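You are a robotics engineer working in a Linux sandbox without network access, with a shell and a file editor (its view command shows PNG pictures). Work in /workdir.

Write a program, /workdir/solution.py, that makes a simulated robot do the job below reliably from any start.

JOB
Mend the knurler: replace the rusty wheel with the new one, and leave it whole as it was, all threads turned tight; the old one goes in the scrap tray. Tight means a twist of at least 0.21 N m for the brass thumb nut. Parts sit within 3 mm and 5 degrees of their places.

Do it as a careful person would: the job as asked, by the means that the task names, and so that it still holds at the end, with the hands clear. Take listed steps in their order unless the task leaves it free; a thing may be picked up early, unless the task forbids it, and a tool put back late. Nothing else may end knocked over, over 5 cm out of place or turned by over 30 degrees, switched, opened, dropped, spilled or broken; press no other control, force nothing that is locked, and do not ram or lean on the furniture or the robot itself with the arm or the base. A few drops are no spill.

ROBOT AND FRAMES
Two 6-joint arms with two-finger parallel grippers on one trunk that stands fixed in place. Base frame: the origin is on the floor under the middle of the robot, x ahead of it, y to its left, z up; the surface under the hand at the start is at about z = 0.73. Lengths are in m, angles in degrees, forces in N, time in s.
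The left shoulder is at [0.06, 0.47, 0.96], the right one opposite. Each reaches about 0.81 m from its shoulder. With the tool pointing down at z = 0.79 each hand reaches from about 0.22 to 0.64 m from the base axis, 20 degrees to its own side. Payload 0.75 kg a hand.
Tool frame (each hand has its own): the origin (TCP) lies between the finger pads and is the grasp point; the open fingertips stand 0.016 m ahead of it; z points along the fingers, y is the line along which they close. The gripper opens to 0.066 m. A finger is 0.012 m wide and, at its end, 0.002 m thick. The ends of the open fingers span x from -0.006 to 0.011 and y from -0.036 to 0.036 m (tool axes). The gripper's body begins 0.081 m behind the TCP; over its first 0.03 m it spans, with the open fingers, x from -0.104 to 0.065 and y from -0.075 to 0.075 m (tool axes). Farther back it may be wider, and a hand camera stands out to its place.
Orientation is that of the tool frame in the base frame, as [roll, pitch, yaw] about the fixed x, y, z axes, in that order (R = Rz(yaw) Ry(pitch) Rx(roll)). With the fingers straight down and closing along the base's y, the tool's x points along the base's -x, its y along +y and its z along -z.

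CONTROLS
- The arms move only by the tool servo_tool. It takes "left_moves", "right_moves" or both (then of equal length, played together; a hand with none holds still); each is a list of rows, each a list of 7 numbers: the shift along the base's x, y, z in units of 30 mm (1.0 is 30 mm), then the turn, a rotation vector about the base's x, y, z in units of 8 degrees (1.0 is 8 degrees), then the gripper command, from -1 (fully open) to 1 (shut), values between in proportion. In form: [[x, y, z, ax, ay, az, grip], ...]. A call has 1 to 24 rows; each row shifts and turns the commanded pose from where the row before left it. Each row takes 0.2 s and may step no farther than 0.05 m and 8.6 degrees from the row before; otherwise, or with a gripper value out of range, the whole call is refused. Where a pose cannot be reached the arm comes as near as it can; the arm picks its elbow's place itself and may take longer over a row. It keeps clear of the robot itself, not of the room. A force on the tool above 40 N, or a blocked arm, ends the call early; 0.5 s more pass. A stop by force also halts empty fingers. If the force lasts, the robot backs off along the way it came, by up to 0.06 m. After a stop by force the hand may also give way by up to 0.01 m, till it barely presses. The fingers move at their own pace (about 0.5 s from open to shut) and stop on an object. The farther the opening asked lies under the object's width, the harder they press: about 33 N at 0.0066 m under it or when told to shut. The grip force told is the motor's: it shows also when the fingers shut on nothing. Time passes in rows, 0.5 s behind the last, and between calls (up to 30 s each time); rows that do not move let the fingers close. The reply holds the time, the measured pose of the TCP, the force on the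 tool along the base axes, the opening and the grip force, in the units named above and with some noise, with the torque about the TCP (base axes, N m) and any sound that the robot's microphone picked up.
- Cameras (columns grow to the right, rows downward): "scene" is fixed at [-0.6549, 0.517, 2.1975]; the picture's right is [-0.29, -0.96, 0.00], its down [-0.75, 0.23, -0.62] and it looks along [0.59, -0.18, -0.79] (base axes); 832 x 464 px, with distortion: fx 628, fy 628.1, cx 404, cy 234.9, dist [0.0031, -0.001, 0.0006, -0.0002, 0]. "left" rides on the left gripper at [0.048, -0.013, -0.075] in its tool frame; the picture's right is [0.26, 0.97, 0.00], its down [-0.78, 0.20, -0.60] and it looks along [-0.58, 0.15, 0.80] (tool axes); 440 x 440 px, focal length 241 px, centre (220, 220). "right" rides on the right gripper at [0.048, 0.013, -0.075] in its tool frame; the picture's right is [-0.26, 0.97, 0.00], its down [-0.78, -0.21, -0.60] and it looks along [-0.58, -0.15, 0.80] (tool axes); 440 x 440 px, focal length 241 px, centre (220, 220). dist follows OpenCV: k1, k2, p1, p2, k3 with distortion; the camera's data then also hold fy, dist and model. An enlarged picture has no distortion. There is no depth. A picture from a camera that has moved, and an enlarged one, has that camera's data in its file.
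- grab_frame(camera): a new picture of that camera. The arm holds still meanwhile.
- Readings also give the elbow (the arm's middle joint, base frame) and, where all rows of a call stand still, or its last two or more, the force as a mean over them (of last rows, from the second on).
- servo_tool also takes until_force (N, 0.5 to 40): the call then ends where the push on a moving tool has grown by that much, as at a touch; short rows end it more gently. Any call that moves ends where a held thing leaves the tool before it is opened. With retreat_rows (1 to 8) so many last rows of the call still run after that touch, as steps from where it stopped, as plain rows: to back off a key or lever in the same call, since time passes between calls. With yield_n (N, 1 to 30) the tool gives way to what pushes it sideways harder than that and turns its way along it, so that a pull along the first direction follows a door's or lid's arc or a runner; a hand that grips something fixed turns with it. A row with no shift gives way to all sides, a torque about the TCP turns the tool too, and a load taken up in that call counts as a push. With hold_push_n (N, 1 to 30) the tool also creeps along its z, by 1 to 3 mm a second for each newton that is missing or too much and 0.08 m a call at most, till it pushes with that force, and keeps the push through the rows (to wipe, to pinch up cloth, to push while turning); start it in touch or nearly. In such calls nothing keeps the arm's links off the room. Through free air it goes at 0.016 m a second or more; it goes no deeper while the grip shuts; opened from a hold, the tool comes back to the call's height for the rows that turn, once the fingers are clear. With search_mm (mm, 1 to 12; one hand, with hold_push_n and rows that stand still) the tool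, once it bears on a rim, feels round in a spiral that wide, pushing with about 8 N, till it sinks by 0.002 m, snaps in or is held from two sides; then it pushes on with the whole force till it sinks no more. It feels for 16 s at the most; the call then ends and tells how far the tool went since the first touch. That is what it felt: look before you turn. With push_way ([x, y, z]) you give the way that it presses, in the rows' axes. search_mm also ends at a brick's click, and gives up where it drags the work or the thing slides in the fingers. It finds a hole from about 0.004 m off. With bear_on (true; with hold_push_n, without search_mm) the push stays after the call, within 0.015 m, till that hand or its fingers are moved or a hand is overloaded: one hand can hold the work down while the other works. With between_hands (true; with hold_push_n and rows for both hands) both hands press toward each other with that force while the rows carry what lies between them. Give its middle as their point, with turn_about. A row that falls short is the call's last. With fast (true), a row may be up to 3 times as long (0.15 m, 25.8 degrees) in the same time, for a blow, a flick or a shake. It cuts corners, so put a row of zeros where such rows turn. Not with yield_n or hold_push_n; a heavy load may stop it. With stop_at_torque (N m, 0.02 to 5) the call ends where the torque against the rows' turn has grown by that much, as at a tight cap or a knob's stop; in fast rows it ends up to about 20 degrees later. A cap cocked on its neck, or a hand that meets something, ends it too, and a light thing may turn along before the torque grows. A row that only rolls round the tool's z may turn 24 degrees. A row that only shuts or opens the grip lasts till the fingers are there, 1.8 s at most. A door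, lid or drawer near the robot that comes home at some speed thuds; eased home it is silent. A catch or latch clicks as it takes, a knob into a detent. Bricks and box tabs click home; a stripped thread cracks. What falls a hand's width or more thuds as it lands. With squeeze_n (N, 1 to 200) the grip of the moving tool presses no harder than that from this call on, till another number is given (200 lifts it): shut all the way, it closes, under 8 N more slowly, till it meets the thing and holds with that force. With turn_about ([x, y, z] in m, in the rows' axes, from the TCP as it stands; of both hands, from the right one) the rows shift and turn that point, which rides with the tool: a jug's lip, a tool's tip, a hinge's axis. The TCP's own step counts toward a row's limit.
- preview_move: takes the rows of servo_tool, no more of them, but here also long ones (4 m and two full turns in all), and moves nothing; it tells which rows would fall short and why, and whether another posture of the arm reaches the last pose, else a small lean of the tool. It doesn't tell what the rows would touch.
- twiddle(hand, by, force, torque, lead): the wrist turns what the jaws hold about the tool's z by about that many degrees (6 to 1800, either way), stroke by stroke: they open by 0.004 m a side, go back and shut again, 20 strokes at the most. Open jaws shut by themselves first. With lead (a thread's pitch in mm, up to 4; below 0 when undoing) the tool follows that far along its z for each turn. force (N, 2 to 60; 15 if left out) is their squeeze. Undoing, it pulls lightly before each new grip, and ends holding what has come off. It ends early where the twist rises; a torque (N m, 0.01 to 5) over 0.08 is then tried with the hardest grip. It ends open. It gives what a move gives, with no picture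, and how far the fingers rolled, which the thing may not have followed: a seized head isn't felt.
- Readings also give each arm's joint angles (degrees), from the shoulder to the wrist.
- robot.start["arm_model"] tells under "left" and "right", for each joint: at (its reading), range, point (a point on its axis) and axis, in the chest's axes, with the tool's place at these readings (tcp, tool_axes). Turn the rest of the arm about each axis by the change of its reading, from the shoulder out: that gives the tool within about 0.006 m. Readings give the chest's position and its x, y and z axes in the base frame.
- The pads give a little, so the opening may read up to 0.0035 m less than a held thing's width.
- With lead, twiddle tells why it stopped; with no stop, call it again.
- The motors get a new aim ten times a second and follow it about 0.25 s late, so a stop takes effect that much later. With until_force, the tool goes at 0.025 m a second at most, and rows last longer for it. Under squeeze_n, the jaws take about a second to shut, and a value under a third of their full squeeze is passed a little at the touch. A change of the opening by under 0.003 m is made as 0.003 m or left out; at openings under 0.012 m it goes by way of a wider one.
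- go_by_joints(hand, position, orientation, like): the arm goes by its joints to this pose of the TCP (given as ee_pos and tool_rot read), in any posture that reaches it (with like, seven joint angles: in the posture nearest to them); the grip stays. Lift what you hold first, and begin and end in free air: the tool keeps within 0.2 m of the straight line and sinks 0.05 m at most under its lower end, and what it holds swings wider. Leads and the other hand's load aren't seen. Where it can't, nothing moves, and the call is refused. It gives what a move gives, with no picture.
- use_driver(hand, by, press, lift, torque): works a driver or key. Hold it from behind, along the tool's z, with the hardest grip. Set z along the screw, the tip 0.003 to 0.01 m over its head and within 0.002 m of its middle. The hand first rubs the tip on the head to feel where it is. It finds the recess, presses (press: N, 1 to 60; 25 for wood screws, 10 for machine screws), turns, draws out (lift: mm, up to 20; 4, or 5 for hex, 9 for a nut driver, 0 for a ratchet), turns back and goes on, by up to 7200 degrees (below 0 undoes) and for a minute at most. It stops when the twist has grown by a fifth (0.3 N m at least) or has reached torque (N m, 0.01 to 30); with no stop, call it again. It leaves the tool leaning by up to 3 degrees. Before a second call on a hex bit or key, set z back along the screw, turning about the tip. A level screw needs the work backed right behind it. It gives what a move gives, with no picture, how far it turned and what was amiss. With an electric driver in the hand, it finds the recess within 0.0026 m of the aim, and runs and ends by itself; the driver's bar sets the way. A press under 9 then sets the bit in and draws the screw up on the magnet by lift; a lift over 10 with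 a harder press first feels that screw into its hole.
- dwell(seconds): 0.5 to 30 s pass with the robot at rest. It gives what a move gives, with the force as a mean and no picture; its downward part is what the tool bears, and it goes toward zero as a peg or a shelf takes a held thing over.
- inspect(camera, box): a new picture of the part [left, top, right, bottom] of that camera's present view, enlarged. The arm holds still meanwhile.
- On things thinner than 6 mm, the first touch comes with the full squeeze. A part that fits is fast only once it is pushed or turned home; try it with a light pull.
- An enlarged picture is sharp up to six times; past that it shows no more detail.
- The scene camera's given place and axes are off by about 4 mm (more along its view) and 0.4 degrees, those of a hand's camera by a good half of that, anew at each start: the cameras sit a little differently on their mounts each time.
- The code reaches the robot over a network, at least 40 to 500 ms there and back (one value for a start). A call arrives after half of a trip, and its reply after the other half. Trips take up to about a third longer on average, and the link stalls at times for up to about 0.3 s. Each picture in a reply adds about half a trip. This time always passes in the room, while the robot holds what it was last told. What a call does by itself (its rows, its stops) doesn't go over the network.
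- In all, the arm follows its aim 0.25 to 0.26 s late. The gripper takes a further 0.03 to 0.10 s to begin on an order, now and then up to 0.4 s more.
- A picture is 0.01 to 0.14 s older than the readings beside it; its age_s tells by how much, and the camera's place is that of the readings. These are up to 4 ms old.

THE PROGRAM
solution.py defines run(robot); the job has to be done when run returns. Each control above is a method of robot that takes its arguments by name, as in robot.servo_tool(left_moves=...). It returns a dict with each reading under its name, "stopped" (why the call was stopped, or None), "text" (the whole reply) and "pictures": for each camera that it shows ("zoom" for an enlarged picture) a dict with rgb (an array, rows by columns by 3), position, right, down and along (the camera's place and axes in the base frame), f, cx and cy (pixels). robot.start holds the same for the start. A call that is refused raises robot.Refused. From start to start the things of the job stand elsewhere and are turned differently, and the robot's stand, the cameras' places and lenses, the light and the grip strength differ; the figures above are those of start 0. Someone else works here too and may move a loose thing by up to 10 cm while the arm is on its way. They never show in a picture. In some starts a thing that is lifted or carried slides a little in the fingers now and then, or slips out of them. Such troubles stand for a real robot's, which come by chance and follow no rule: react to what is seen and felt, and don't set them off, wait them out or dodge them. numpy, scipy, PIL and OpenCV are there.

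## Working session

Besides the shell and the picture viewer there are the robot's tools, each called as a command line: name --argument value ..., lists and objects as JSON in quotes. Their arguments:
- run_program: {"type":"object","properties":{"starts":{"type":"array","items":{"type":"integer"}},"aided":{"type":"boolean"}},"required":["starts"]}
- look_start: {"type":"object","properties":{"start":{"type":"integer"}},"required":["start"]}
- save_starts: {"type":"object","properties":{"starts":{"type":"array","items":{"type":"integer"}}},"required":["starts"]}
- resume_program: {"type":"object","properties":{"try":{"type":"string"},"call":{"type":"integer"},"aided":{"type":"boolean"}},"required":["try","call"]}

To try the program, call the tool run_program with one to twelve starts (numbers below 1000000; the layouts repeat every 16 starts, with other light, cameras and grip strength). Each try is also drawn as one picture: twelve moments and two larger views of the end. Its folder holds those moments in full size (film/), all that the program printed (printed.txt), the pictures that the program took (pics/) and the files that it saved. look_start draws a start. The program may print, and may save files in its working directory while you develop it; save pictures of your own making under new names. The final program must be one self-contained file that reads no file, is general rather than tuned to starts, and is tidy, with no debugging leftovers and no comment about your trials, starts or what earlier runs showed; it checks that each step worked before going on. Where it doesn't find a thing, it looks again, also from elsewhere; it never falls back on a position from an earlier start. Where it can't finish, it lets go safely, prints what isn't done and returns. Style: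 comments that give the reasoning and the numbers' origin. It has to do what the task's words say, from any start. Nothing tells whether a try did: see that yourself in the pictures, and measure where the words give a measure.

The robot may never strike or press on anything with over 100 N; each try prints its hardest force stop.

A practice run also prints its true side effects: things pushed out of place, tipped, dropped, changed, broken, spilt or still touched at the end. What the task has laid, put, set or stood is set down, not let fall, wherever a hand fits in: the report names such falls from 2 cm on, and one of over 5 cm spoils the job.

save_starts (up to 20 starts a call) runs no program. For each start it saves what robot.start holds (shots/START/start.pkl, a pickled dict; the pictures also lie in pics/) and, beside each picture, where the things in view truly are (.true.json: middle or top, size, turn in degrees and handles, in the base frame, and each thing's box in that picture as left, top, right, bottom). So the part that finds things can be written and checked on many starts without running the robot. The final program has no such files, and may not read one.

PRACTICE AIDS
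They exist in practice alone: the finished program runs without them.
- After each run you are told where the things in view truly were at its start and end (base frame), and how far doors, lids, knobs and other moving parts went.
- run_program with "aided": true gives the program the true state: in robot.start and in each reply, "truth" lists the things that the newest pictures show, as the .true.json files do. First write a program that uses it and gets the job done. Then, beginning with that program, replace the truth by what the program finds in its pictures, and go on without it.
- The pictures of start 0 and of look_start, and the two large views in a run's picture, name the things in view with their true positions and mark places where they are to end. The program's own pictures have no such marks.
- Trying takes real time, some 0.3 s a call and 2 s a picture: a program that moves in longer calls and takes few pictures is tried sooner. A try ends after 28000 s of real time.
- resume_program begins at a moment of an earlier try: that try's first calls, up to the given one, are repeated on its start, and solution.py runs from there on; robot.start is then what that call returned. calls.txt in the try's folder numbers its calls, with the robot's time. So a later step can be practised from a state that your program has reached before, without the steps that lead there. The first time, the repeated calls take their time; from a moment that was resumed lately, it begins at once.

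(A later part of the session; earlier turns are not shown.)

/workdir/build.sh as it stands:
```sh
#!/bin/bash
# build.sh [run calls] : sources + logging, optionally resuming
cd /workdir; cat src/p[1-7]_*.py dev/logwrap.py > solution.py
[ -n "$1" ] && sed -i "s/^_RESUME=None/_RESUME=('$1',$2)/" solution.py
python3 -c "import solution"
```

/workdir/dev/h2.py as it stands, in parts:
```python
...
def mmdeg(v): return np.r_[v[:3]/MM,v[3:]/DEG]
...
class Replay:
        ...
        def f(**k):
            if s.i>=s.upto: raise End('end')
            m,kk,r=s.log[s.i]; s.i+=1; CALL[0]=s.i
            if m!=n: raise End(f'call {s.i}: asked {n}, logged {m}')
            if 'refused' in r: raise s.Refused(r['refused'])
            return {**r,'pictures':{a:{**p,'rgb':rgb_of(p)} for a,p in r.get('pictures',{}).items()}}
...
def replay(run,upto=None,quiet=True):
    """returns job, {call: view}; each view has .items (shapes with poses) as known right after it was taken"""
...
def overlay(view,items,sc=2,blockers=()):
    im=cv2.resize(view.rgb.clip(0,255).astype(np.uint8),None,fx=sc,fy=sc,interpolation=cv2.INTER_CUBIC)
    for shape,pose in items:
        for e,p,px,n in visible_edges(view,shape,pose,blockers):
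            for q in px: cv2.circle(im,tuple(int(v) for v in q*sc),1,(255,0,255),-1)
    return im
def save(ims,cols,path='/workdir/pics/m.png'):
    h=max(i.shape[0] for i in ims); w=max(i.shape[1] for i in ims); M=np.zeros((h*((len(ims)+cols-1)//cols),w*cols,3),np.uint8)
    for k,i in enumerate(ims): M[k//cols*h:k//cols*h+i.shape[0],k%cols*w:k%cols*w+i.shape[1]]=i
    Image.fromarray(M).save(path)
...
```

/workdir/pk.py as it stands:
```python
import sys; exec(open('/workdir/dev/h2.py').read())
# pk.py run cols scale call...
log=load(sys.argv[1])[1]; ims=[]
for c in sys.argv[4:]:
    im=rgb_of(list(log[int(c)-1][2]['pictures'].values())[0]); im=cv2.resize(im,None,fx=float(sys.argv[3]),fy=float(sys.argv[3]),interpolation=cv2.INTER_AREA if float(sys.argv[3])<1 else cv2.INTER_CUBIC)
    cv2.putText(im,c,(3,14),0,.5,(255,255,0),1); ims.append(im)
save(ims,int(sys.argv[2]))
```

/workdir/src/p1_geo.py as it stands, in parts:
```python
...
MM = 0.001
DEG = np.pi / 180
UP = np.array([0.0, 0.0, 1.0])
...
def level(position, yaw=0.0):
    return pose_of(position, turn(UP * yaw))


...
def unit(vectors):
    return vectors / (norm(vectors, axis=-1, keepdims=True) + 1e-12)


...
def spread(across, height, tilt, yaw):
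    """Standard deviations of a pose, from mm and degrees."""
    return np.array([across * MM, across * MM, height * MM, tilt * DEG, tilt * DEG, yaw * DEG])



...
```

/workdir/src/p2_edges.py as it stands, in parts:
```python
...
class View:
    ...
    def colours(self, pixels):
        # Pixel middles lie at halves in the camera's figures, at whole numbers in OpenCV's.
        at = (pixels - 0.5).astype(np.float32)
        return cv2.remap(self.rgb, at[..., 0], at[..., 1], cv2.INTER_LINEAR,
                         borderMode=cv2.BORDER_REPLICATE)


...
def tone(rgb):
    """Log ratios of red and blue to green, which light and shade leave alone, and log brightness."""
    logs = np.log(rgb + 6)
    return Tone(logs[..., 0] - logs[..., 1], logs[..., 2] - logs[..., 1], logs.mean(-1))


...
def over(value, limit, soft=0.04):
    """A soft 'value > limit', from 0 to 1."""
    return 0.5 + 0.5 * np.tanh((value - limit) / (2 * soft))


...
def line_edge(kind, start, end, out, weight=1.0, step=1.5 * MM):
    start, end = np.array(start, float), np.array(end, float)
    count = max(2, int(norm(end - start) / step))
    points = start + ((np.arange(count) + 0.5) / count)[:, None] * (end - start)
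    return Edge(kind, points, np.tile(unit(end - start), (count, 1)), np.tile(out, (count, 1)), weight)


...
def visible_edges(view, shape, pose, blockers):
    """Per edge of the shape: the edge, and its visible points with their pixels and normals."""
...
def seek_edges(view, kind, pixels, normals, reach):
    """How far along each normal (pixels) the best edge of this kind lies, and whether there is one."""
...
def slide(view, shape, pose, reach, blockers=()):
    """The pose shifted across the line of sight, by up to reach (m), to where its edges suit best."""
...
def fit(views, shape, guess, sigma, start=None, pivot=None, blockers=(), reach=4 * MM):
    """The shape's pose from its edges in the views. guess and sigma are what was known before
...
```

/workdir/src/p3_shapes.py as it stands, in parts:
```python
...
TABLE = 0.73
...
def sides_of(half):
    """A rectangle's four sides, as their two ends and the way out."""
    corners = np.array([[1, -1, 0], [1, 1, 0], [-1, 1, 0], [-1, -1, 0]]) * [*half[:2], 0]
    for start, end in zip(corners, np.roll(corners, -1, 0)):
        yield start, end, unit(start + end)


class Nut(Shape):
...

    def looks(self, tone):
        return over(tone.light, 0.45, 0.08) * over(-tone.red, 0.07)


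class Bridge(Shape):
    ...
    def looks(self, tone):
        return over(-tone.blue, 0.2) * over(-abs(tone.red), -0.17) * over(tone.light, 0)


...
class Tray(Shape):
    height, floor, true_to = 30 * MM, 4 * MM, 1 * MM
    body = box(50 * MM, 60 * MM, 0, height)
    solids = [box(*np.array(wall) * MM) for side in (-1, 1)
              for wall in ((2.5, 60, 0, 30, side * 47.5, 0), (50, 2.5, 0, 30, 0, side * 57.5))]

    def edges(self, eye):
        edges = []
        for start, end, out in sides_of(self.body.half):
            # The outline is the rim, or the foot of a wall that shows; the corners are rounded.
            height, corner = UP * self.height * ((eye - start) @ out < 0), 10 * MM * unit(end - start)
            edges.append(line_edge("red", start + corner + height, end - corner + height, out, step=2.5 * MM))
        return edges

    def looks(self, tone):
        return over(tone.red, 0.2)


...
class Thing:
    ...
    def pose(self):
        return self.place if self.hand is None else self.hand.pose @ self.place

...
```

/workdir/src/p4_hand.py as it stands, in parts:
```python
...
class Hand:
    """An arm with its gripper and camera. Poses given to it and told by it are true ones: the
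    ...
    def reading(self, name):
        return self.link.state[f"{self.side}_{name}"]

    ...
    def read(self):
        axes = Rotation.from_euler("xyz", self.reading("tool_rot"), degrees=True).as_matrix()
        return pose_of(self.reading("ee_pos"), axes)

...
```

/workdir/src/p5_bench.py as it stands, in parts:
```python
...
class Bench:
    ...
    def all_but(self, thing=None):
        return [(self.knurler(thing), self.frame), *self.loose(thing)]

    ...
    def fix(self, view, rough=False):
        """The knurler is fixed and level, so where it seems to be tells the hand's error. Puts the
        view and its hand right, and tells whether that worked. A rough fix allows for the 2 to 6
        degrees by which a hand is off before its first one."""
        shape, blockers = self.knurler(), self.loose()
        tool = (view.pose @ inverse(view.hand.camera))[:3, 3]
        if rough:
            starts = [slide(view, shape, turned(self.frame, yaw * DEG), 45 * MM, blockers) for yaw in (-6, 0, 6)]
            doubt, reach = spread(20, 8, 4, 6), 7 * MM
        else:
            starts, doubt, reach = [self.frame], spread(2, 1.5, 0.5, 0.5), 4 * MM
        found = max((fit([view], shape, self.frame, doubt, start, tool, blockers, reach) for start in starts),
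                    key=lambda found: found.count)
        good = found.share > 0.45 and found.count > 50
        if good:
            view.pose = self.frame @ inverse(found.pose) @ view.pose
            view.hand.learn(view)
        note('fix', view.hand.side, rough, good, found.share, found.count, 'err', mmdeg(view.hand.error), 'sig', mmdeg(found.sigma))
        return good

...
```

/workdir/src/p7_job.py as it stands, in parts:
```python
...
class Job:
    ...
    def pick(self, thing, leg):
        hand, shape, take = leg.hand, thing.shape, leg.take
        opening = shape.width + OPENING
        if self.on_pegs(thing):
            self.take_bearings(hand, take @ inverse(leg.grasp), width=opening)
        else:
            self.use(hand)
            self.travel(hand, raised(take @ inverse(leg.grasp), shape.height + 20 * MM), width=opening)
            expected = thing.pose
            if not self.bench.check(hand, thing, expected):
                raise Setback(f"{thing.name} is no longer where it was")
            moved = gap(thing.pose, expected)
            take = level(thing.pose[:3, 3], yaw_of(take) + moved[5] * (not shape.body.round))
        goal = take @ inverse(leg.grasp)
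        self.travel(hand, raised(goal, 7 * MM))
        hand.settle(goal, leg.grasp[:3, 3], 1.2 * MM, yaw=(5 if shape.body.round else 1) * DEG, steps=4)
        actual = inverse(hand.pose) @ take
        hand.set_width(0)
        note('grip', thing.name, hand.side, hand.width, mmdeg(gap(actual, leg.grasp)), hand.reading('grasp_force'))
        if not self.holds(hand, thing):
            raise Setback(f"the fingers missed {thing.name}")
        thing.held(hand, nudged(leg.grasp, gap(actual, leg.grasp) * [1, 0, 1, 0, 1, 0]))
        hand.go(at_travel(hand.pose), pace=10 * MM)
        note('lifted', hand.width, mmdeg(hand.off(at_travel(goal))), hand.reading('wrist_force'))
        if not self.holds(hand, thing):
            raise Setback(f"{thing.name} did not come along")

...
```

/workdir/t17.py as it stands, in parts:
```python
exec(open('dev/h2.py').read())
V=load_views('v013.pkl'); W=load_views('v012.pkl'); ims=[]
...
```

```bash
cd /workdir && cat > t18.py <<'E'
exec(open('dev/h2.py').read())
job,V=replay('014'); ims=[]
for c in(16,22,32,39):
    v=V[c]; P=level([.398,-.187,TABLE],-115*DEG); P=slide(v,Tray(),P,.015); f=fit([v],Tray(),P,spread(8,2,.7,6),reach=3*MM); print(f.share,f.pose[:3,3]/MM)
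    ims.append(overlay(v,[(Tray(),f.pose)],1.5))
    for e,p,px,n in visible_edges(v,Tray(),f.pose,()):
        off,good=seek_edges(v,'red',px,n,8); t=tone(v.colours((px[len(px)//2]+np.arange(-10,11,2)[:,None]*n[len(px)//2])[None]))
        print(len(p),good.mean().round(2),np.median(off).round(1),t.red[0],) 
save(ims,2)
E
python3 t18.py
```

```text
replay ended: Trouble('the scrap tray was not found') 39
0.4583333333333333 [ 388.24 -188.12  724.82]
40 0.57 -5.2 [1.04 0.89 0.68 0.66 0.75 0.46 0.22 0.19 0.19 0.21 0.19]
32 1.0 -1.7 [1.07 1.02 1.02 1.02 0.81 0.59 0.59 0.37 0.21 0.21 0.2 ]
40 1.0 -1.8 [1.01 1.02 1.03 0.93 0.73 0.68 0.75 0.5  0.22 0.18 0.19]
32 0.06 0.5 [0.14 0.11 0.11 0.19 0.22 0.21 0.17 0.2  0.2  0.19 0.18]
0.4861111111111111 [ 396.79 -187.29  729.15]
40 0.7 -5.5 [0.82 0.63 0.66 0.53 0.26 0.2  0.21 0.2  0.2  0.19 0.18]
32 1.0 -0.0 [1.06 1.06 1.08 1.08 1.05 0.78 0.58 0.48 0.26 0.19 0.19]
40 0.98 -0.1 [0.92 0.87 0.83 0.72 0.54 0.36 0.23 0.19 0.19 0.19 0.19]
32 0.0 0.4 [0.18 0.19 0.17 0.16 0.17 0.21 0.17 0.18 0.17 0.18 0.17]
0.4305555555555556 [ 398.51 -183.5   729.63]
40 1.0 -1.5 [1.05 1.01 1.01 1.01 0.81 0.61 0.69 0.66 0.27 0.17 0.18]
32 1.0 -0.2 [1.09 1.03 1.   1.04 1.03 0.71 0.58 0.5  0.27 0.19 0.19]
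40 0.55 -5.6 [0.69 0.69 0.68 0.36 0.22 0.21 0.21 0.21 0.21 0.21 0.22]
32 0.0 -1.7 [0.14 0.19 0.17 0.19 0.16 0.15 0.14 0.14 0.15 0.16 0.16]
0.42857142857142855 [ 399.57 -183.34  729.92]
40 1.0 -0.1 [0.9  0.94 0.87 0.73 0.57 0.36 0.19 0.18 0.17 0.16 0.17]
32 1.0 -0.1 [1.16 1.08 1.03 1.05 1.02 0.75 0.59 0.5  0.27 0.19 0.18]
36 1.0 -5.5 [0.84 0.68 0.68 0.49 0.26 0.21 0.2  0.21 0.2  0.2  0.21]
32 0.0 -0.5 [0.19 0.17 0.18 0.13 0.16 0.17 0.16 0.16 0.16 0.15 0.15]
```

View /workdir/pics/m.png

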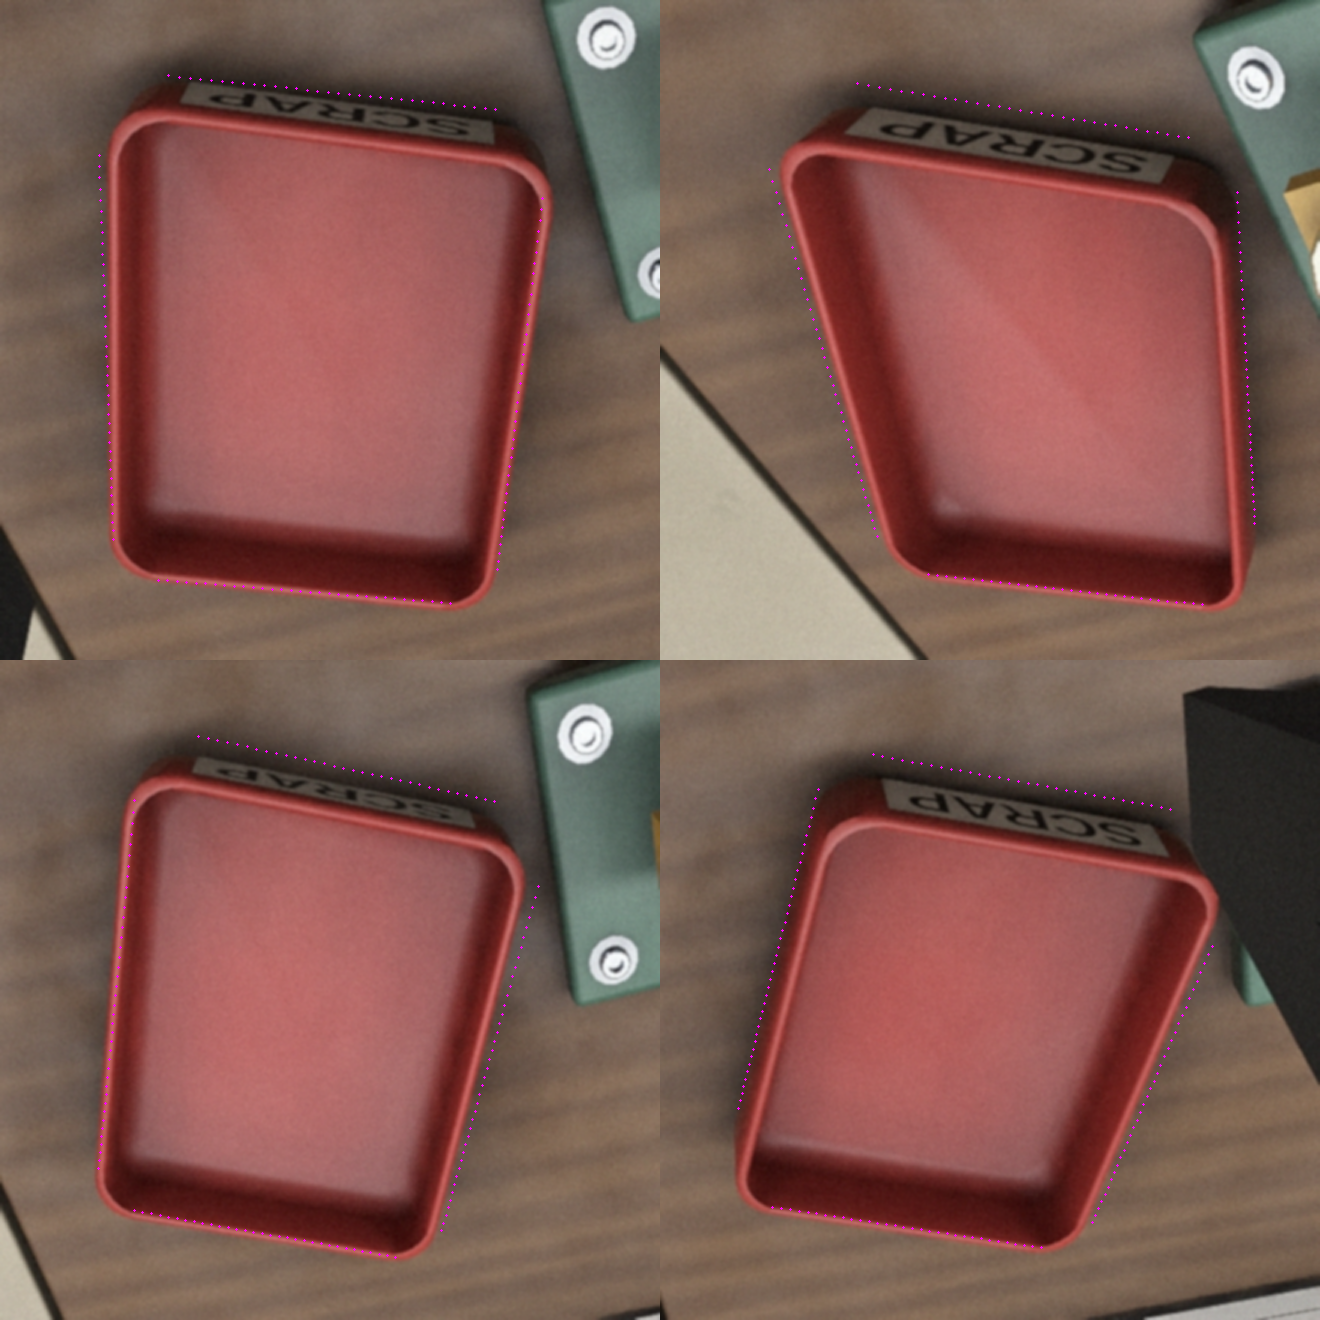

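```bash
cd /workdir && cat > t18.py <<'E'
exec(open('dev/h2.py').read())
job,V=replay('014'); ims=[]
class T2(Tray):
    def __init__(s,o,i,z=29.5): s.o,s.i,s.z=o,i,z
    def edges(self, eye):
        edges = []
        for start, end, out in sides_of(self.body.half):
            corner = 12 * MM * unit(end - start)
            start, end = start + corner + UP * self.z*MM - self.o*MM*out, end - corner + UP * self.z*MM - self.o*MM*out
            near = (eye - start) @ out / eye[2]
            if near < 0.05: edges.append(line_edge("red", start, end, out, step=2.5 * MM))
            if near < -0.1: edges.append(line_edge("bright", start - self.i*MM*out, end - self.i*MM*out, -out, step=2.5 * MM))
            if near > 0.1: edges.append(line_edge("bright", start, end, out, step=2.5 * MM))
        return edges
for o in(1,1.5,2,2.5):
  for i in (2.5,3,3.5):
    out=[]
    for c in(10,16,19,22,25,32,39):
        v=V[c]; sh=T2(o,i); sh.true_to=.3*MM; P=level([.398,-.187,TABLE],-115*DEG); bl=job.bench.all_but(); f=fit([v],sh,P,spread(8,1,.7,6),slide(v,sh,P,.015,bl),None,bl,3*MM); out.append(f.share)
    print(o,i,np.array(out))
E
python3 t18.py
```

```text
replay ended: Trouble('the scrap tray was not found') 39
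1 2.5 [1.   0.83 0.93 0.86 1.   0.81 1.  ]
1 3 [1.   0.67 0.66 0.78 0.75 0.68 0.8 ]
1 3.5 [0.88 0.66 0.68 0.65 0.68 0.67 0.68]
1.5 2.5 [1.   0.82 0.76 0.8  1.   0.86 0.81]
1.5 3 [1.   0.68 0.73 0.67 1.   0.68 0.67]
1.5 3.5 [0.87 0.51 0.73 0.68 0.68 0.66 0.69]
2 2.5 [1.   0.57 0.77 0.6  0.91 0.68 0.7 ]
2 3 [0.86 0.58 0.69 0.52 0.71 0.68 0.69]
2 3.5 [0.88 0.53 0.69 0.49 0.7  0.66 0.69]
2.5 2.5 [0.75 0.7  0.76 0.59 0.73 0.82 0.78]
2.5 3 [0.75 0.54 0.68 0.49 0.72 0.81 0.68]
2.5 3.5 [0.6  0.52 0.61 0.5  0.73 0.72 0.63]
```

```bash
cd /workdir && python3 - <<'E'
p=open('src/p3_shapes.py').read()
a=p.index('        edges = []\n        for start, end, out in sides_of(self.body.half):\n            # The outline is the rim'); b=p.index('    def looks(self, tone):\n        return over(tone.red, 0.2)')
p=p[:a]+'''        """Its rim is a light bead, 2.4 mm wide, over shaded walls; the corners are rounded."""
        edges = []
        for start, end, out in sides_of(self.body.half - 0.8 * MM):
            ends = np.array([start, end]) + np.outer([12 * MM, -12 * MM], unit(end - start)) + UP * 29.5 * MM
            outside_shows = (eye - start) @ out / eye[2]
            if outside_shows < 0.05:
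                edges.append(line_edge("red", *ends, out, step=2.5 * MM))
            if outside_shows < -0.1:
                edges.append(line_edge("bright", *(ends - 2.4 * MM * out), -out, step=2.5 * MM))
            if outside_shows > 0.1:
                edges.append(line_edge("bright", *ends, out, step=2.5 * MM))
        return edges

'''+p[b:]
p=p.replace("30 * MM, 4 * MM, 1 * MM","30 * MM, 4 * MM, 0.6 * MM")
open('src/p3_shapes.py','w').write(p)
p=open('src/p5_bench.py').read()
p=p.replace("good = found.share > 0.45 and found.count > 50","good = found.share > 0.45 and found.count > 50 and found.sigma[:3].max() < 3 * MM")
open('src/p5_bench.py','w').write(p)
E
./build.sh && echo ok
```

```text
ok
```

run_program --starts '[9]' --aided true

```text
start 9: the program ran to its end; ended at 560 s after 340 calls; force stops 0; side effects: none; picture: runs/015_start9/film.png
truly, at the start (base frame, m): new wheel middle [0.312, 0.103, 0.741], turned -13.0 degrees; yellow bridge middle [0.377, -0.015, 0.786], turned -90.0 degrees; brass thumb nut middle [0.377, 0.043, 0.799], turned -90.0 degrees; brass thumb nut middle [0.377, -0.073, 0.799], turned -90.0 degrees; rusty wheel middle [0.377, -0.015, 0.769], turned -90.0 degrees; scrap tray top [0.401, -0.185, 0.734], turned 65.0 degrees; black lids middle [0.387, 0.29, 0.738], turned -90.0 degrees; stirrers middle [0.262, 0.29, 0.738], turned -6.0 degrees; scrap tray middle [0.401, -0.185, 0.745], turned -115.0 degrees; sample box right side middle [0.358, 0.38, 0.731], turned to 0.0 degrees (shut 90.0, open 0.0); sample box right front ear middle [0.256, 0.38, 0.731], turned to -0.0 degrees (shut 90.0, open 0.0); leaflet middle [0.624, 0.013, 0.863], turned -90.0 degrees; sample box right back ear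 middle [0.458, 0.38, 0.731], turned to 0.0 degrees (shut 90.0, open 0.0); sample box right lid wing middle [0.557, 0.39, 0.731], turned to 0.0 degrees (shut 90.0, open 0.0)
truly, at the end (base frame, m): new wheel middle [0.377, -0.015, 0.769], turned -13.0 degrees; yellow bridge middle [0.377, -0.015, 0.786], turned -90.0 degrees; brass thumb nut middle [0.377, 0.043, 0.799], turned 70.0 degrees; brass thumb nut middle [0.377, -0.073, 0.799], turned 75.0 degrees; rusty wheel middle [0.404, -0.181, 0.745], turned -91.0 degrees; scrap tray top [0.402, -0.185, 0.734], turned 65.0 degrees; sample box front wall middle [0.258, 0.5, 0.731], turned to -0.0 degrees (shut 90.0, open 0.0); sample box inner wall middle [0.205, 0.5, 0.731], turned to 0.0 degrees (shut 90.0, open 0.0); blue plug middle [0.405, -0.494, 0.737], turned 180.0 degrees; red plug middle [0.445, -0.458, 0.737], turned 180.0 degrees; sample box left front ear middle [0.256, 0.62, 0.731], turned to -0.0 degrees (shut 90.0, open 0.0); black plug middle [0.485, -0.494, 0.737], turned 180.0 degrees; scrap tray middle [0.402, -0.185, 0.745], turned -115.0 degrees; yellow plug middle [0.525, -0.458, 0.737], turned 180.0 degrees; white lids middle [0.267, 0.71, 0.738], turned -90.0 degrees; green plug middle [0.565, -0.494, 0.737], turned 180.0 degrees
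truly, parts that move: sample box right side turns from 90 (shut) to 0 (open) degrees: 0 at the start, 0 to 0 on the way, 0 at the end; sample box right front ear turns from 90 (shut) to 0 (open) degrees: -0 at the start, -0 to -0 on the way, -0 at the end; sample box right back ear turns from 90 (shut) to 0 (open) degrees: 0 at the start, 0 to 0 on the way, 0 at the end; sample box right lid wing turns from 90 (shut) to 0 (open) degrees: 0 at the start, 0 to 0 on the way, 0 at the end; sample box front wall turns from 90 (shut) to 0 (open) degrees: -0 at the start, -0 to -0 on the way, -0 at the end; sample box wall top turns from 90 (shut) to 0 (open) degrees: -0 at the start, -0 to -0 on the way, -0 at the end; sample box inner wall turns from 90 (shut) to 0 (open) degrees: 0 at the start, 0 to 0 on the way, 0 at the end; sample box back wall turns from 90 (shut) to 0 (open) degrees: -0 at the start, -0 to -0 on the way, -0 at the end
```

```bash
cd /workdir; grep -v "regrip\|stroke\|step " runs/015_start9/notes.txt | sed 's/  */ /g; s/ sig \[.*\]$//' | cut -c1-170 | tail -n +10
```

```text
[16] anchor [374.55 -17.72] -89.52 [array([ 1.25, -1.41, -0.25, 0.79, 0.32, 2.3 ]), array([ 1.25, -1.41, -0.25, 0.79, 0.32, 2.3 ]), array([-1.01, 2.21, -0.34, 2.2 , 1.03,
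[16] found the new wheel [309.44 99.56 729.01] 2.546
[16] found the scrap tray [ 400.49 -188.38 728.35] 66.05
[18] fix right False True 0.9121 332 err [-2.68 1.7 -0.05 2.13 0.84 -0.65]
[37] check a thumb nut 0.9583 69 [ 0.04 0.45 -0.28 -0.38 0.48 -0. ]
[37] leg a thumb nut right 0.5614 lean 0 True take 90 put [ 91.49 -95.32 0. ] 60
[40] fix right False True 0.6635 347 err [-2.67 1.88 0.11 2.08 0.23 -0.53]
[43] grip a thumb nut right 0.0287 [ 0.63 -0.03 -0.58 0.11 -0.22 0.37] 33.3
[44] lifted 0.0287 [-0.6 0.7 2.89 0.62 -0.32 -0.17] [0.0, 0.5, -3.8]
[47] held a thumb nut 0.9833 59 [-0.97 -0.11 -1.06 0.05 0.01 -0. ]
[49] down a thumb nut [ 0.25 2.17 0.86 -0.02 -0.01 -0.21] [-5.3, -8.2, 9.3]
[54] fix left False True 0.9664 345 err [-1.78 -2.72 1.55 0.74 0.22 2.02]
[80] check a thumb nut 0.875 63 [ 0.35 -0.59 0.6 0.52 0.49 0. ]
[80] leg a thumb nut left 0.6386 lean 0 True take -90 put [-147.58 16.69 0. ] -45
[83] fix left False True 0.7335 311 err [-2.82 -1.93 1.12 0.71 -0.28 2.1 ]
[86] grip a thumb nut left 0.0286 [-0.83 -0.54 -0.98 0.06 -0.11 -0.01] 32.7
[87] lifted 0.0284 [-0.22 -0.19 3.78 -0.32 -0.44 0.4 ] [1.8, -3.7, -3.1]
[90] held a thumb nut 0.8833 53 [ 0.3 0.15 -1.38 -0.03 -0.06 -0. ]
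[92] down a thumb nut [-0.51 -0.92 1.09 -0.17 0.09 0.4 ] [-6.7, 5.0, 7.6]
[94] leg the bridge left 10.14 lean 12 True take -89.52 put [ 31.32 -114.81 0. ] -119.5
[96] fix left False True 0.8198 464 err [-3.27 -2.25 0.41 0.59 0.14 1.96]
[100] grip the bridge left 0.0316 [-0.2 -0.29 0.88 0.14 0.11 0.4 ] 33.9
[101] lifted 0.0316 [ 0.93 -2.02 6.59 -0.48 -0.44 -0.02] [1.2, -1.8, -5.5]
[104] held the bridge 0.9848 195 [ 0.88 0.04 1.43 -0.03 -0.17 0.2 ]
[106] down the bridge [ 4.24 -2.21 -0.48 -0.35 0.03 0.19] [-3.0, 8.4, 3.1]
[108] leg the rusty wheel right 0.8187 lean 0 True take 60 put [170.88 24.52 2.35] 60
[111] fix right False True 0.6337 154 err [-4.1 1.35 -0.12 2.13 0.49 -0.56]
[119] grip the rusty wheel right 0.0476 [ 2.93 0.03 1.38 -0.71 1. -0.07] 33
[120] lifted 0.0476 [ 0.45 -0.32 4.42 0.05 0.67 0.45] [0.9, 0.6, -5.6]
[122] check the scrap tray 0.8655 103 [-3.1 1.85 0.49 -0.08 0.01 -0.23]
[123] held the rusty wheel 0.6186 60 [-0.22 -0.42 -1. 0.02 -1.2 -0.07]
[125] down the rusty wheel [ 3.6 3.4 2.92 0.45 -0.41 0.05] [-5.5, -5.1, 8.2]
[127] leg the new wheel left 0.7056 lean 0 True take -60 put [-0. 0. 28.] -60
[131] check the new wheel 1 108 [-1.01 1.11 0.4 0.02 0.06 -0.01]
[136] grip the new wheel left 0.0462 [-0.16 -0.31 -0.63 -0.14 0.72 -0.14] 33.1
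[137] lifted 0.0462 [-0.3 0.47 2.39 0.51 0.35 0.74] [1.0, -0.6, -6.8]
[139] fix left False True 0.5917 100 err [-1.93 -2.21 1.26 0.75 -0.1 2.14]
[140] held the new wheel 0.8191 77 [ 2.72 0.06 1.15 -0.18 0.39 0.01]
[143] lined True [ 0.57 -0.13 1.84 0.16 0.17 0.03]
[144] peck [-0.79 -0.33 8.17 -0.07 -0.11 -0.12] [1.2, -1.2, -1.3]
[145] sink [ 0.38 0.53 12.43 0.07 0.11 0.12] [-0.1, -0.4, -0.2]
[146] sink [0.53 0.63 0.56 0.33 0.26 0.13] [-5.0, 7.6, 3.3]
[150] fix left False True 0.5019 133 err [-2.3 -1.66 1.22 0.71 -0.25 2.26]
[151] check the new wheel 0.98 98 [-0.06 0.25 0.14 0.02 0.09 -0. ]
[151] leg the bridge left 9.517 lean 9 True take -119.3 put [-0. 0. 51.] -89.52
[154] check the bridge 0.9961 257 [ 0.77 -0.74 0.59 0.2 -0.46 0.12]
[160] grip the bridge left 0.0316 [-1.27 1.66 -1.66 -0.77 -0.44 -0.11] 33.2
[161] lifted 0.0316 [ 2.43 -1.56 7.88 -1.38 -0.76 0.02] [1.3, -1.3, -4.9]
[163] fix left False True 0.6818 90 err [-2.75 -1.98 0.81 0.63 0.17 1.93]
[164] held the bridge 0.951 194 [ 1.67 0.04 3.62 -0.2 -0.08 -0.08]
[167] lined True [-0.41 -0.34 3.49 0.4 0.19 0.03]
[168] peck [-0.48 -0.04 6.42 -0.4 -0.29 0.08] [0.2, 1.0, 6.6]
[169] sink [ 0.52 0.3 -0.01 0.5 0.38 0.1 ] [-1.1, 0.7, 10.8]
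[173] fix left False True 0.7687 226 err [-2.97 -1.71 1.09 0.62 -0.04 2.08]
[174] check the bridge 0.9367 296 [ 0.39 -0.31 0.58 0.09 -0.58 0.17]
[174] leg a thumb nut right 2.846 lean 0 True take 60 put [58. 0. 61.] 90
[178] check a thumb nut 1 72 [-2.29 -0.29 0.36 0.03 -0.01 -0. ]
[181] grip a thumb nut right 0.0286 [-0.72 -0.21 -0.27 0.39 0.2 -0.05] 32.6
[182] lifted 0.0286 [ 0.97 0.94 1.12 -0.28 -0.29 0.24] [-0.7, -0.3, -3.8]
[184] fix right False True 0.7883 350 err [-3.96 2.46 0.15 1.93 0.02 -0.81]
[185] held a thumb nut 1 60 [-0.26 0.01 -0.39 0.03 -0.07 -0. ]
[188] lined True [-0.04 0.13 2.71 -0.21 0.06 0.29]
[189] on stud [-0.29 -0.46 0.09 0.11 0.04 -0.29] [-0.3, -0.3, 10.6]
[190] started [ 0.03 1.92 5.5 -0.4 -1.04 161.59] [0.5, 3.1, 3.7] lbow: [0.2099, -0.2811, 1.148]
right joints allow a turn about the tool's z of: [10.0, -330.0]
chest position: [0.0, 0.0, 0.9601]
chest axes: [[1.0, 0.0, 0.0], [0.0, 1.0, -0.0001], [0.0, 0.0001, 1.0]]
[192] check a thumb nut 0.8472 61 [-0.36 -0.01 -0.56 -0.31 -0.26 0. ]
[197] check a thumb nut 0.8333 60 [-0.37 -0.09 -1.51 -0.14 -0.18 -0. ]
[203] check a thumb nut 0.5139 37 [-0.05 0.5 -1.74 -0.72 1.27 -0. ]
[210] check a thumb nut 0.6528 47 [ 0.14 0.59 -2.49 -0.42 0.2 -0. ]
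[216] check a thumb nut 0.7917 57 [-0.09 0.14 -4.42 -0.14 -0.69 0. ]
[250] fix right False True 0.8146 246 err [-4.95 2.66 -0.19 1.98 -0.36 -0.86]
[251] check a thumb nut 0.9861 71 [-0.62 0.17 -0.45 -0.37 -0.62 -0. ]
[251] leg a thumb nut left 2.932 lean 0 True take -45 put [-58. 0. 61.] -90
[255] check a thumb nut 1 72 [-0.07 -0.84 0.52 -0.03 -0.03 0. ]
[258] grip a thumb nut left 0.0286 [-0.85 0.23 0.18 -0.14 0.28 -0.23] 33.7
[259] lifted 0.0286 [ 2.59 -1.34 2.31 0.09 0.03 0.23] [0.8, -0.6, -3.7]
[261] fix left False True 0.7309 315 err [-2.71 -1.39 0.52 0.3 -0.39 1.95]
[262] held a thumb nut 1 61 [ 0.63 0.13 -0.92 0.01 -0.23 -0. ]
[265] lined True [-0.18 -0.02 2.96 0.56 -0.18 0.05]
[266] on stud [-0.02 -0.76 1.15 -0.76 0.18 0.05] [-2.8, 3.5, 6.2]
[267] started [ -0.17 1.05 4.86 0.6 0.58 -120.95] [-2.2, 4.0, 4.0] t_elbow: [-0.007, -0.4929, 1.2571]
left joints allow a turn about the tool's z of: [10.0, -330.0]
chest position: [0.0, -0.0001, 0.9601]
chest axes: [[1.0, 0.0, 0.0], [0.0, 1.0, 0.0], [0.0, 0.0, 1.0]]
[269] check a thumb nut 0.5139 37 [-0.11 0.11 -0.72 1.19 1.37 -0. ]
[274] check a thumb nut 0.4444 32 [-0.22 -0.1 -1.41 1.23 0.9 -0. ]
[280] check a thumb nut 0.4861 35 [-0.16 -0.25 -2.52 1.13 1.21 0. ]
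[287] check a thumb nut 0.4722 34 [ 0.01 -0.09 -3.58 1.17 1.05 0. ]
[291] check a thumb nut 0.5417 39 [ 0.35 -0.14 -4.56 1.28 0.91 -0. ]
[338] fix left False True 0.7493 284 err [-1.57 -1.77 1.01 0.65 0.1 2. ]
[339] check a thumb nut 1 72 [-0.1 0.25 -0.67 -0.22 0.18 -0. ]
[340] real 700 s cpu 7 clock [560.1]
```

```bash
cd /workdir && grep "regrip\|stroke" runs/015_start9/notes.txt | sed 's/  */ /g' | cut -c1-130 | head -26;  grep "step " runs/015_start9/notes.txt | sed 's/  */ /g' | awk '{print $1,$3,$4,$5,$8}' | tr '\n' ';'
```

```text
[23] regrip [ 0.22 -0.91 -4.45 -0.06 -0.2 -1.69] [-0.58 -0.71 0.75 0.06 0.01 0.31]
[24] stroke 0.0282 157.9 [0.28, 0.1, -0.09]
[26] regrip [-1.08 0.99 2.76 0.18 -0.04 -2.49] [-0.48 -0.01 -0.74 -0.13 -0.23 0.11]
[27] stroke 0.0287 158.6 [0.23, 0.14, -0.1]
[28] regrip [-0.48 0.89 -1.53 -0.16 -0.17 -1.69] [-0.48 0.89 -1.53 -0.16 -0.17 -1.69]
[29] stroke 0.0287 160.3 [0.25, 0.07, -0.09]
[30] regrip [-0.28 0.29 -1.61 -0.25 -0.14 -1.58] [-0.28 0.29 -1.61 -0.25 -0.14 -1.58]
[31] stroke 0.0282 159.9 [0.17, 0.16, -0.1]
[32] regrip [-1.28 -0.01 -1.5 -0.41 0.01 -1.48] [-1.28 -0.01 -1.5 -0.41 0.01 -1.48]
[33] stroke 0.0289 160 [0.14, 0.15, -0.07]
[34] regrip [-0.98 -0.21 -1.59 -0.41 0.02 -1.88] [-0.98 -0.21 -1.59 -0.41 0.02 -1.88]
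[35] stroke 0.0287 159.7 [-0.04, 0.04, -0.07]
[61] regrip [ 3.95 -0.6 -3.35 -0.57 -0.68 -2.96] [ 0.15 -1.7 2.15 -0.73 0.49 0.45]
[62] stroke 0.0287 157.2 [0.04, 0.0, -0.07]
[63] regrip [ 0.35 -1.2 1.06 -0.41 0.52 -3.45] [ 0.35 -1.2 1.06 -0.41 0.52 -3.45]
[64] stroke 0.0282 159.6 [0.09, -0.11, -0.11]
[65] regrip [ 0.65 -1.1 1.37 -0.27 0.56 -3.75] [ 0.65 -1.1 1.37 -0.27 0.56 -3.75]
[66] stroke 0.0287 160.5 [-0.03, -0.06, -0.09]
[67] regrip [ 0.65 -1.3 0.88 -0.41 0.52 -3.35] [ 0.65 -1.3 0.88 -0.41 0.52 -3.35]
[68] stroke 0.0287 160 [0.06, 0.06, -0.06]
[72] regrip [ 1.25 -2.7 2.6 -0.54 0.49 -3.55] [ 0.25 0.4 -1.8 0.46 1.01 0.36]
[73] stroke 0.0282 157.5 [0.24, 0.12, -0.1]
[77] regrip [-0.75 1.6 -3.49 0.52 1.24 -3.14] [0.65 0.1 1.81 0.12 0.88 0.16]
[78] stroke 0.0289 157.3 [0.01, -0.06, -0.07]
[194] regrip [ 0.9 2.13 4.6 0.46 -0.13 1.47] [ 0.2 -0.37 -1.1 -0.23 0.12 -0.61]
[195] stroke 0.0291 -158.4 [0.0, -0.22, 0.11]
[219] 150.3 -148.6 0.0289 0.1];[220] 140.3 -138.6 0.0289 0.11];[221] 130.1 -128.6 0.0289 0.14];[222] 120.1 -118.6 0.0289 0.13];[223] 109.9 -108.6 0.0289 0.11];[224] 99.92 -98.62 0.0289 0.11];[225] 89.81 -88.62 0.0289 0.09];[226] 79.67 -78.62 0.0289 0.15];[227] 70.12 -68.62 0.0289 0.15];[228] 60.12 -58.62 0.0289 0.15];[229] 49.86 -48.62 0.0289 0.14];[230] 40.3 -38.62 0.0289 0.13];[231] 30.03 -28.62 0.0289 0.12];[232] 19.99 -18.62 0.0287 0.09];[233] 9.774 -8.617 0.0287 0.13];[234] -0.2746 1.383 0.0287 0.12];[235] -9.984 11.38 0.0287 0.08];[236] -20.12 21.38 0.0287 0.1];[237] -30.22 31.38 0.0287 0.07];[238] -40.03 41.38 0.0287 0.11];[239] -49.94 51.38 0.0287 0.07];[240] -60.3 61.38 0.0287 0.12];[241] -70.06 71.38 0.0287 0.09];[242] -80.09 81.38 0.0287 0.05];[243] -90.11 91.38 0.0287 0.12];[244] -99.99 101.4 0.0287 0.14];[245] -109.7 111.4 0.0287 0.28];[246] -119.2 121.4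 0.0287 0.49];[295] 149 147.6 0.0282 0.13];[296] 138.7 137.6 0.0282 0.1];[297] 129.1 127.6 0.0282 0.11];[298] 118.4 117.6 0.0282 0.02];[299] 108.9 107.6 0.0282 0.09];[300] 99.1 97.58 0.0282 0.13];[301] 89.04 87.58 0.0282 0.09];[302] 78.64 77.58 0.0282 0.1];[303] 69.06 67.58 0.0282 0.09];[304] 58.87 57.58 0.0282 0.1];[305] 49.14 47.58 0.0282 0.15];[306] 38.56 37.58 0.0282 0.07];[307] 28.82 27.58 0.0282 0.11];[308] 18.62 17.58 0.0282 0.07];[309] 8.478 7.579 0.0282 0.04];[310] -0.9577 -2.421 0.0281 0.09];[311] -11.39 -12.42 0.0281 0.06];[312] -21.17 -22.42 0.0281 0.11];[313] -31.25 -32.42 0.0281 0.06];[314] -41.01 -42.42 0.0281 0.11];[315] -51.39 -52.42 0.0282 0.07];[316] -61.05 -62.42 0.0282 0.1];[317] -71.62 -72.42 0.0282 0.06];[318] -80.96 -82.42 0.0282 0.09];[319] -91.18 -92.42 0.0282 0.08];[320] -101 -102.4 0.0282 0.11];[321] -110.9 -112.4 0.0282 0.07];[322] -121.1 -122.4 0.0282 0.09];[323] -131.2 -132.4 0.0282 0.08];[324] -141 -142.4 0.0282 0.11];[325] -151 -152.4 0.0282 0.08];[326] -161.4 -162.4 0.0282 0.06];[329] 150.2 149 0.0287 0.15];[330] 140.5 139 0.0287 0.23];[331] 131.1 129 0.0287 0.44];[332] 120.7 119 0.0291 0.35];[333] 110.6 109 0.0282 0.3];[334] 101 99.01 0.0282 0.46];
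```

```bash
cd /workdir && python3 pk.py 015 4 0.75 111 122 123 139 140 163 164 185 192 150 174 339; cat > t19.py <<'E'
exec(open('dev/h2.py').read())
import sys
oc=Hand.creep; og=Hand.go
a,b=int(sys.argv[2]),int(sys.argv[3])
def dr(self,change,width=None,**k):
    j=self.joints; aim=self.aim.copy(); sl=self.slack.copy(); r=od(self,change,width,**k)
    if a<=CALL[0]<=b: print(CALL[0],self.side[0],'want',change[:5]/DEG,'cmd',(self.aim-aim)[:5]/DEG,'got',(self.joints-j)[:5]/DEG,'lag',(self.aim-self.joints)[:3]/DEG,np.array(self.reading('wrist_force')))
    return r
od=Hand.drive; Hand.drive=dr
def cr(self,goal,point):
    m=mmdeg(self.off(goal,point)); oc(self,goal,point)
    if a<=CALL[0]<=b: print('    creep',m,'->',mmdeg(self.off(goal,point)))
Hand.creep=cr
job,V=replay(sys.argv[1],b)
E
python3 t19.py 015 112 118 | sed 's/  */ /g'; python3 t19.py 015 155 159| sed 's/  */ /g';  python3 t19.py 015 69 77| sed 's/  */ /g'
```

```text
112 r want [-0. -0.75 -0.63 0.01 1.38] cmd [ 0. -2.15 -0.63 0.01 1.44] got [ 0.02 -0.16 -1.27 -0. 1.83] lag [ 0.41 -2.65 -0.19] [-0.6 0. -2.9]
113 r want [ -3.13 7.86 -15.28 -0.51 5.82] cmd [ -3.51 9.26 -15.28 -0.57 5.82] got [ -3.44 7.45 -14.98 -0.32 5.83] lag [ 0.34 -0.84 -0.49] [-5.5 -7.6 -0.2]
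114 r want [ 0.31 5.18 3.1 -0.25 -8.19] cmd [ 0.71 5.18 3.9 -0.25 -8.25] got [ 0.51 4.77 3.6 -0.47 -8.49] lag [ 0.54 -0.42 -0.18] [0.8 1. 2.3]
115 r want [-0. 0.8 0.18 -0.28 -1. ] cmd [ 0. 0.8 0.18 -0.28 -1. ] got [-0. 1.08 0.35 -0.26 -0.93] lag [ 0.54 -0.71 -0.36] [-3.4 -6.7 1.9]
 creep [ 1. -0.53 -8.67 -0.08 0.31 -0.55] -> [ 1.46 1.75 3.5 0.46 0.22 -0.17]
116 r want [ 0. -0.34 -0.05 -0.05 -0.12] cmd [ 0. -1.74 0. -0.05 -0.12] got [ 0.03 0.01 -0.21 -0.1 0.19] lag [ 0.52 -2.46 -0.15] [ 3.5 5.3 -3. ]
 creep [ 1.46 1.75 3.5 0.46 0.22 -0.17] -> [ 1.13 1.47 2.6 0.51 0.3 -0.07]
117 r want [ 0. -0.25 -0.04 -0.03 -0.12] cmd [ 0. -0.25 0. -0.07 -0.12] got [-0. -0.24 0.11 -0.09 -0.08] lag [ 0.52 -2.46 -0.26] [ 2.9 3.5 -3.1]
 creep [ 1.13 1.47 2.6 0.51 0.3 -0.07] -> [ 0.56 1.22 0.81 0.39 0.49 -0.06]
118 r want [ 0. 0. 0. 0.05 -0.29] cmd [ 0. 0. 0. 0.05 -0.29] got [ 0.05 -0.23 -0.03 -0.02 -0.84] lag [ 0.47 -2.24 -0.22] [ 6.9 8.4 -2.4]
 creep [ 0.56 1.22 0.81 0.39 0.49 -0.06] -> [-1.46 -2.51 -1.43 -0.51 1.12 0.07]
replay ended: End('end') 118
155 l want [ 0.01 3.01 -0.74 0.58 -1.79] cmd [ 0. 3.01 -1.54 0.58 -1.79] got [-0.01 3.36 -1.27 0.45 -1.49] lag [ 0.29 -0.92 -0.48] [-3.7 7.1 2.3]
156 l want [-0. 0.67 -0.06 0.18 -0.43] cmd [ 0. 0.67 0. 0.18 -0.43] got [ 0.03 0.4 -0.05 0.27 -1.02] lag [ 0.27 -0.66 -0.43] [-1.9 4.4 2.2]
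 creep [-0.78 0.49 -6.08 -0.15 0.02 0.02] -> [-1.14 3.21 -2.76 0.53 0.21 0.04]
157 l want [-0. 0.3 -0.03 -0.13 0.48] cmd [ 0. 0.3 0. -0.19 0.54] got [-0.02 0.34 -0.16 0.07 0.51] lag [ 0.28 -0.7 -0.27] [1.2 0. 1.9]
 creep [-1.14 3.21 -2.76 0.53 0.21 0.04] -> [-0.02 1.23 -0.07 -0.02 -0.16 0.24]
158 l want [ 0. 0. 0. -0.16 0.24] cmd [ 0. 0. 0. -0.16 0.24] got [-0.02 0.14 0.02 -0.12 0.47] lag [ 0.3 -0.83 -0.29] [-1.6 5.5 1.8]
 creep [-0.02 1.23 -0.07 -0.02 -0.16 0.24] -> [ 0.66 -1.16 1.52 -0.61 -0.4 0.21]
159 l want [ 0. -0.17 0.02 -0.02 -0.15] cmd [ 0. 0. 0. -0.02 -0.21] got [ 0.02 0.01 0.04 -0.04 0.09] lag [ 0.29 -0.84 -0.33] [-2.9 7.1 1.9]
 creep [ 0.66 -1.16 1.52 -0.61 -0.4 0.21] -> [ 0.97 -1.71 1.81 -0.75 -0.43 0.23]
replay ended: End('end') 159
69 l want [0. 0. 0. 0. 0.] cmd [0. 0. 0. 0. 0.] got [ 0.05 -0.04 0.36 -0.02 -0.08] lag [ 0.09 -1.71 -0.33] [-1.3 1.1 -2.2]
70 l want [-0. -0.23 -0.1 0.16 -0.38] cmd [ 0. -0.65 0. 0.16 -0.44] got [ 0.01 -0.02 -0.03 0.33 -0.49] lag [ 0.08 -2.35 -0.31] [ 2.8 -4.1 -2.1]
 creep [ 1.25 -2.7 2.6 -0.54 0.49 -3.55] -> [ 1.05 -0.5 2.3 0.04 0.57 0.25]
71 l want [-0. -0.21 -0.09 -0.15 0.04] cmd [ 0. -0.21 0. -0.21 0.1 ] got [ 0.01 -0.45 0.03 -0.09 -0.19] lag [ 0.07 -2.11 -0.34] [ 6.5 -6.4 -2. ]
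 creep [ 1.05 -0.5 2.3 0.04 0.57 0.25] -> [-0.05 0.7 -1.7 0.46 1.01 0.26]
72 l want [ 0. 0.15 0.07 -0.1 -0.07] cmd [ 0. 0. 0. -0.1 -0.13] got [ 0.01 -0.09 0.16 0. -0.06] lag [ 0.07 -2.01 -0.5 ] [ 2.2 -2.6 -1.9]
 creep [-0.05 0.7 -1.7 0.46 1.01 0.26] -> [ 0.25 0.4 -1.8 0.46 1.01 0.36]
73 l want [0. 0. 0. 0. 0.] cmd [0. 0. 0. 0. 0.] got [ 0.09 0.04 -0.28 -0.47 0.48] lag [-0.02 -2.05 -0.21] [ 2.5 -2.4 1.8]
74 l want [0. 0. 0. 0. 0.] cmd [0. 0. 0. 0. 0.] got [-0.03 -0.09 -0.2 0.27 -0.11] lag [ 0.01 -1.97 -0.01] [ 0.5 -1.1 -1. ]
75 l want [ 0. 0.3 0.15 -0.09 -0.03] cmd [ 0. 1.56 0.74 -0.15 -0.09] got [-0.02 0.29 0.45 -0.1 -0.07] lag [ 0.02 -0.7 0.29] [0.2 0.3 2.5]
 creep [-0.75 1.6 -3.49 0.52 1.24 -3.14] -> [ 0.65 -1.1 1.41 -0.1 0.91 -0.05]
76 l want [-0. -0.13 -0.05 0.03 -0.13] cmd [ 0. 0. 0. 0.08 -0.17] got [ 0.01 0.12 0.09 -0.04 0. ] lag [ 0.01 -0.82 0.19] [-0.9 3.3 1.1]
 creep [ 0.65 -1.1 1.41 -0.1 0.91 -0.05] -> [ 1.15 -1.8 3.01 -0.29 0.8 -0.05]
77 l want [-0. -0.27 -0.11 0.04 -0.14] cmd [ 0. -1.55 -0.82 0.04 -0.14] got [ 0. -0. -0.24 0.22 -0.14] lag [ 0.01 -2.36 -0.39] [ 0.1 -1.1 -3. ]
 creep [ 1.15 -1.8 3.01 -0.29 0.8 -0.05] -> [0.65 0.1 1.81 0.12 0.88 0.16]
replay ended: End('end') 77
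```

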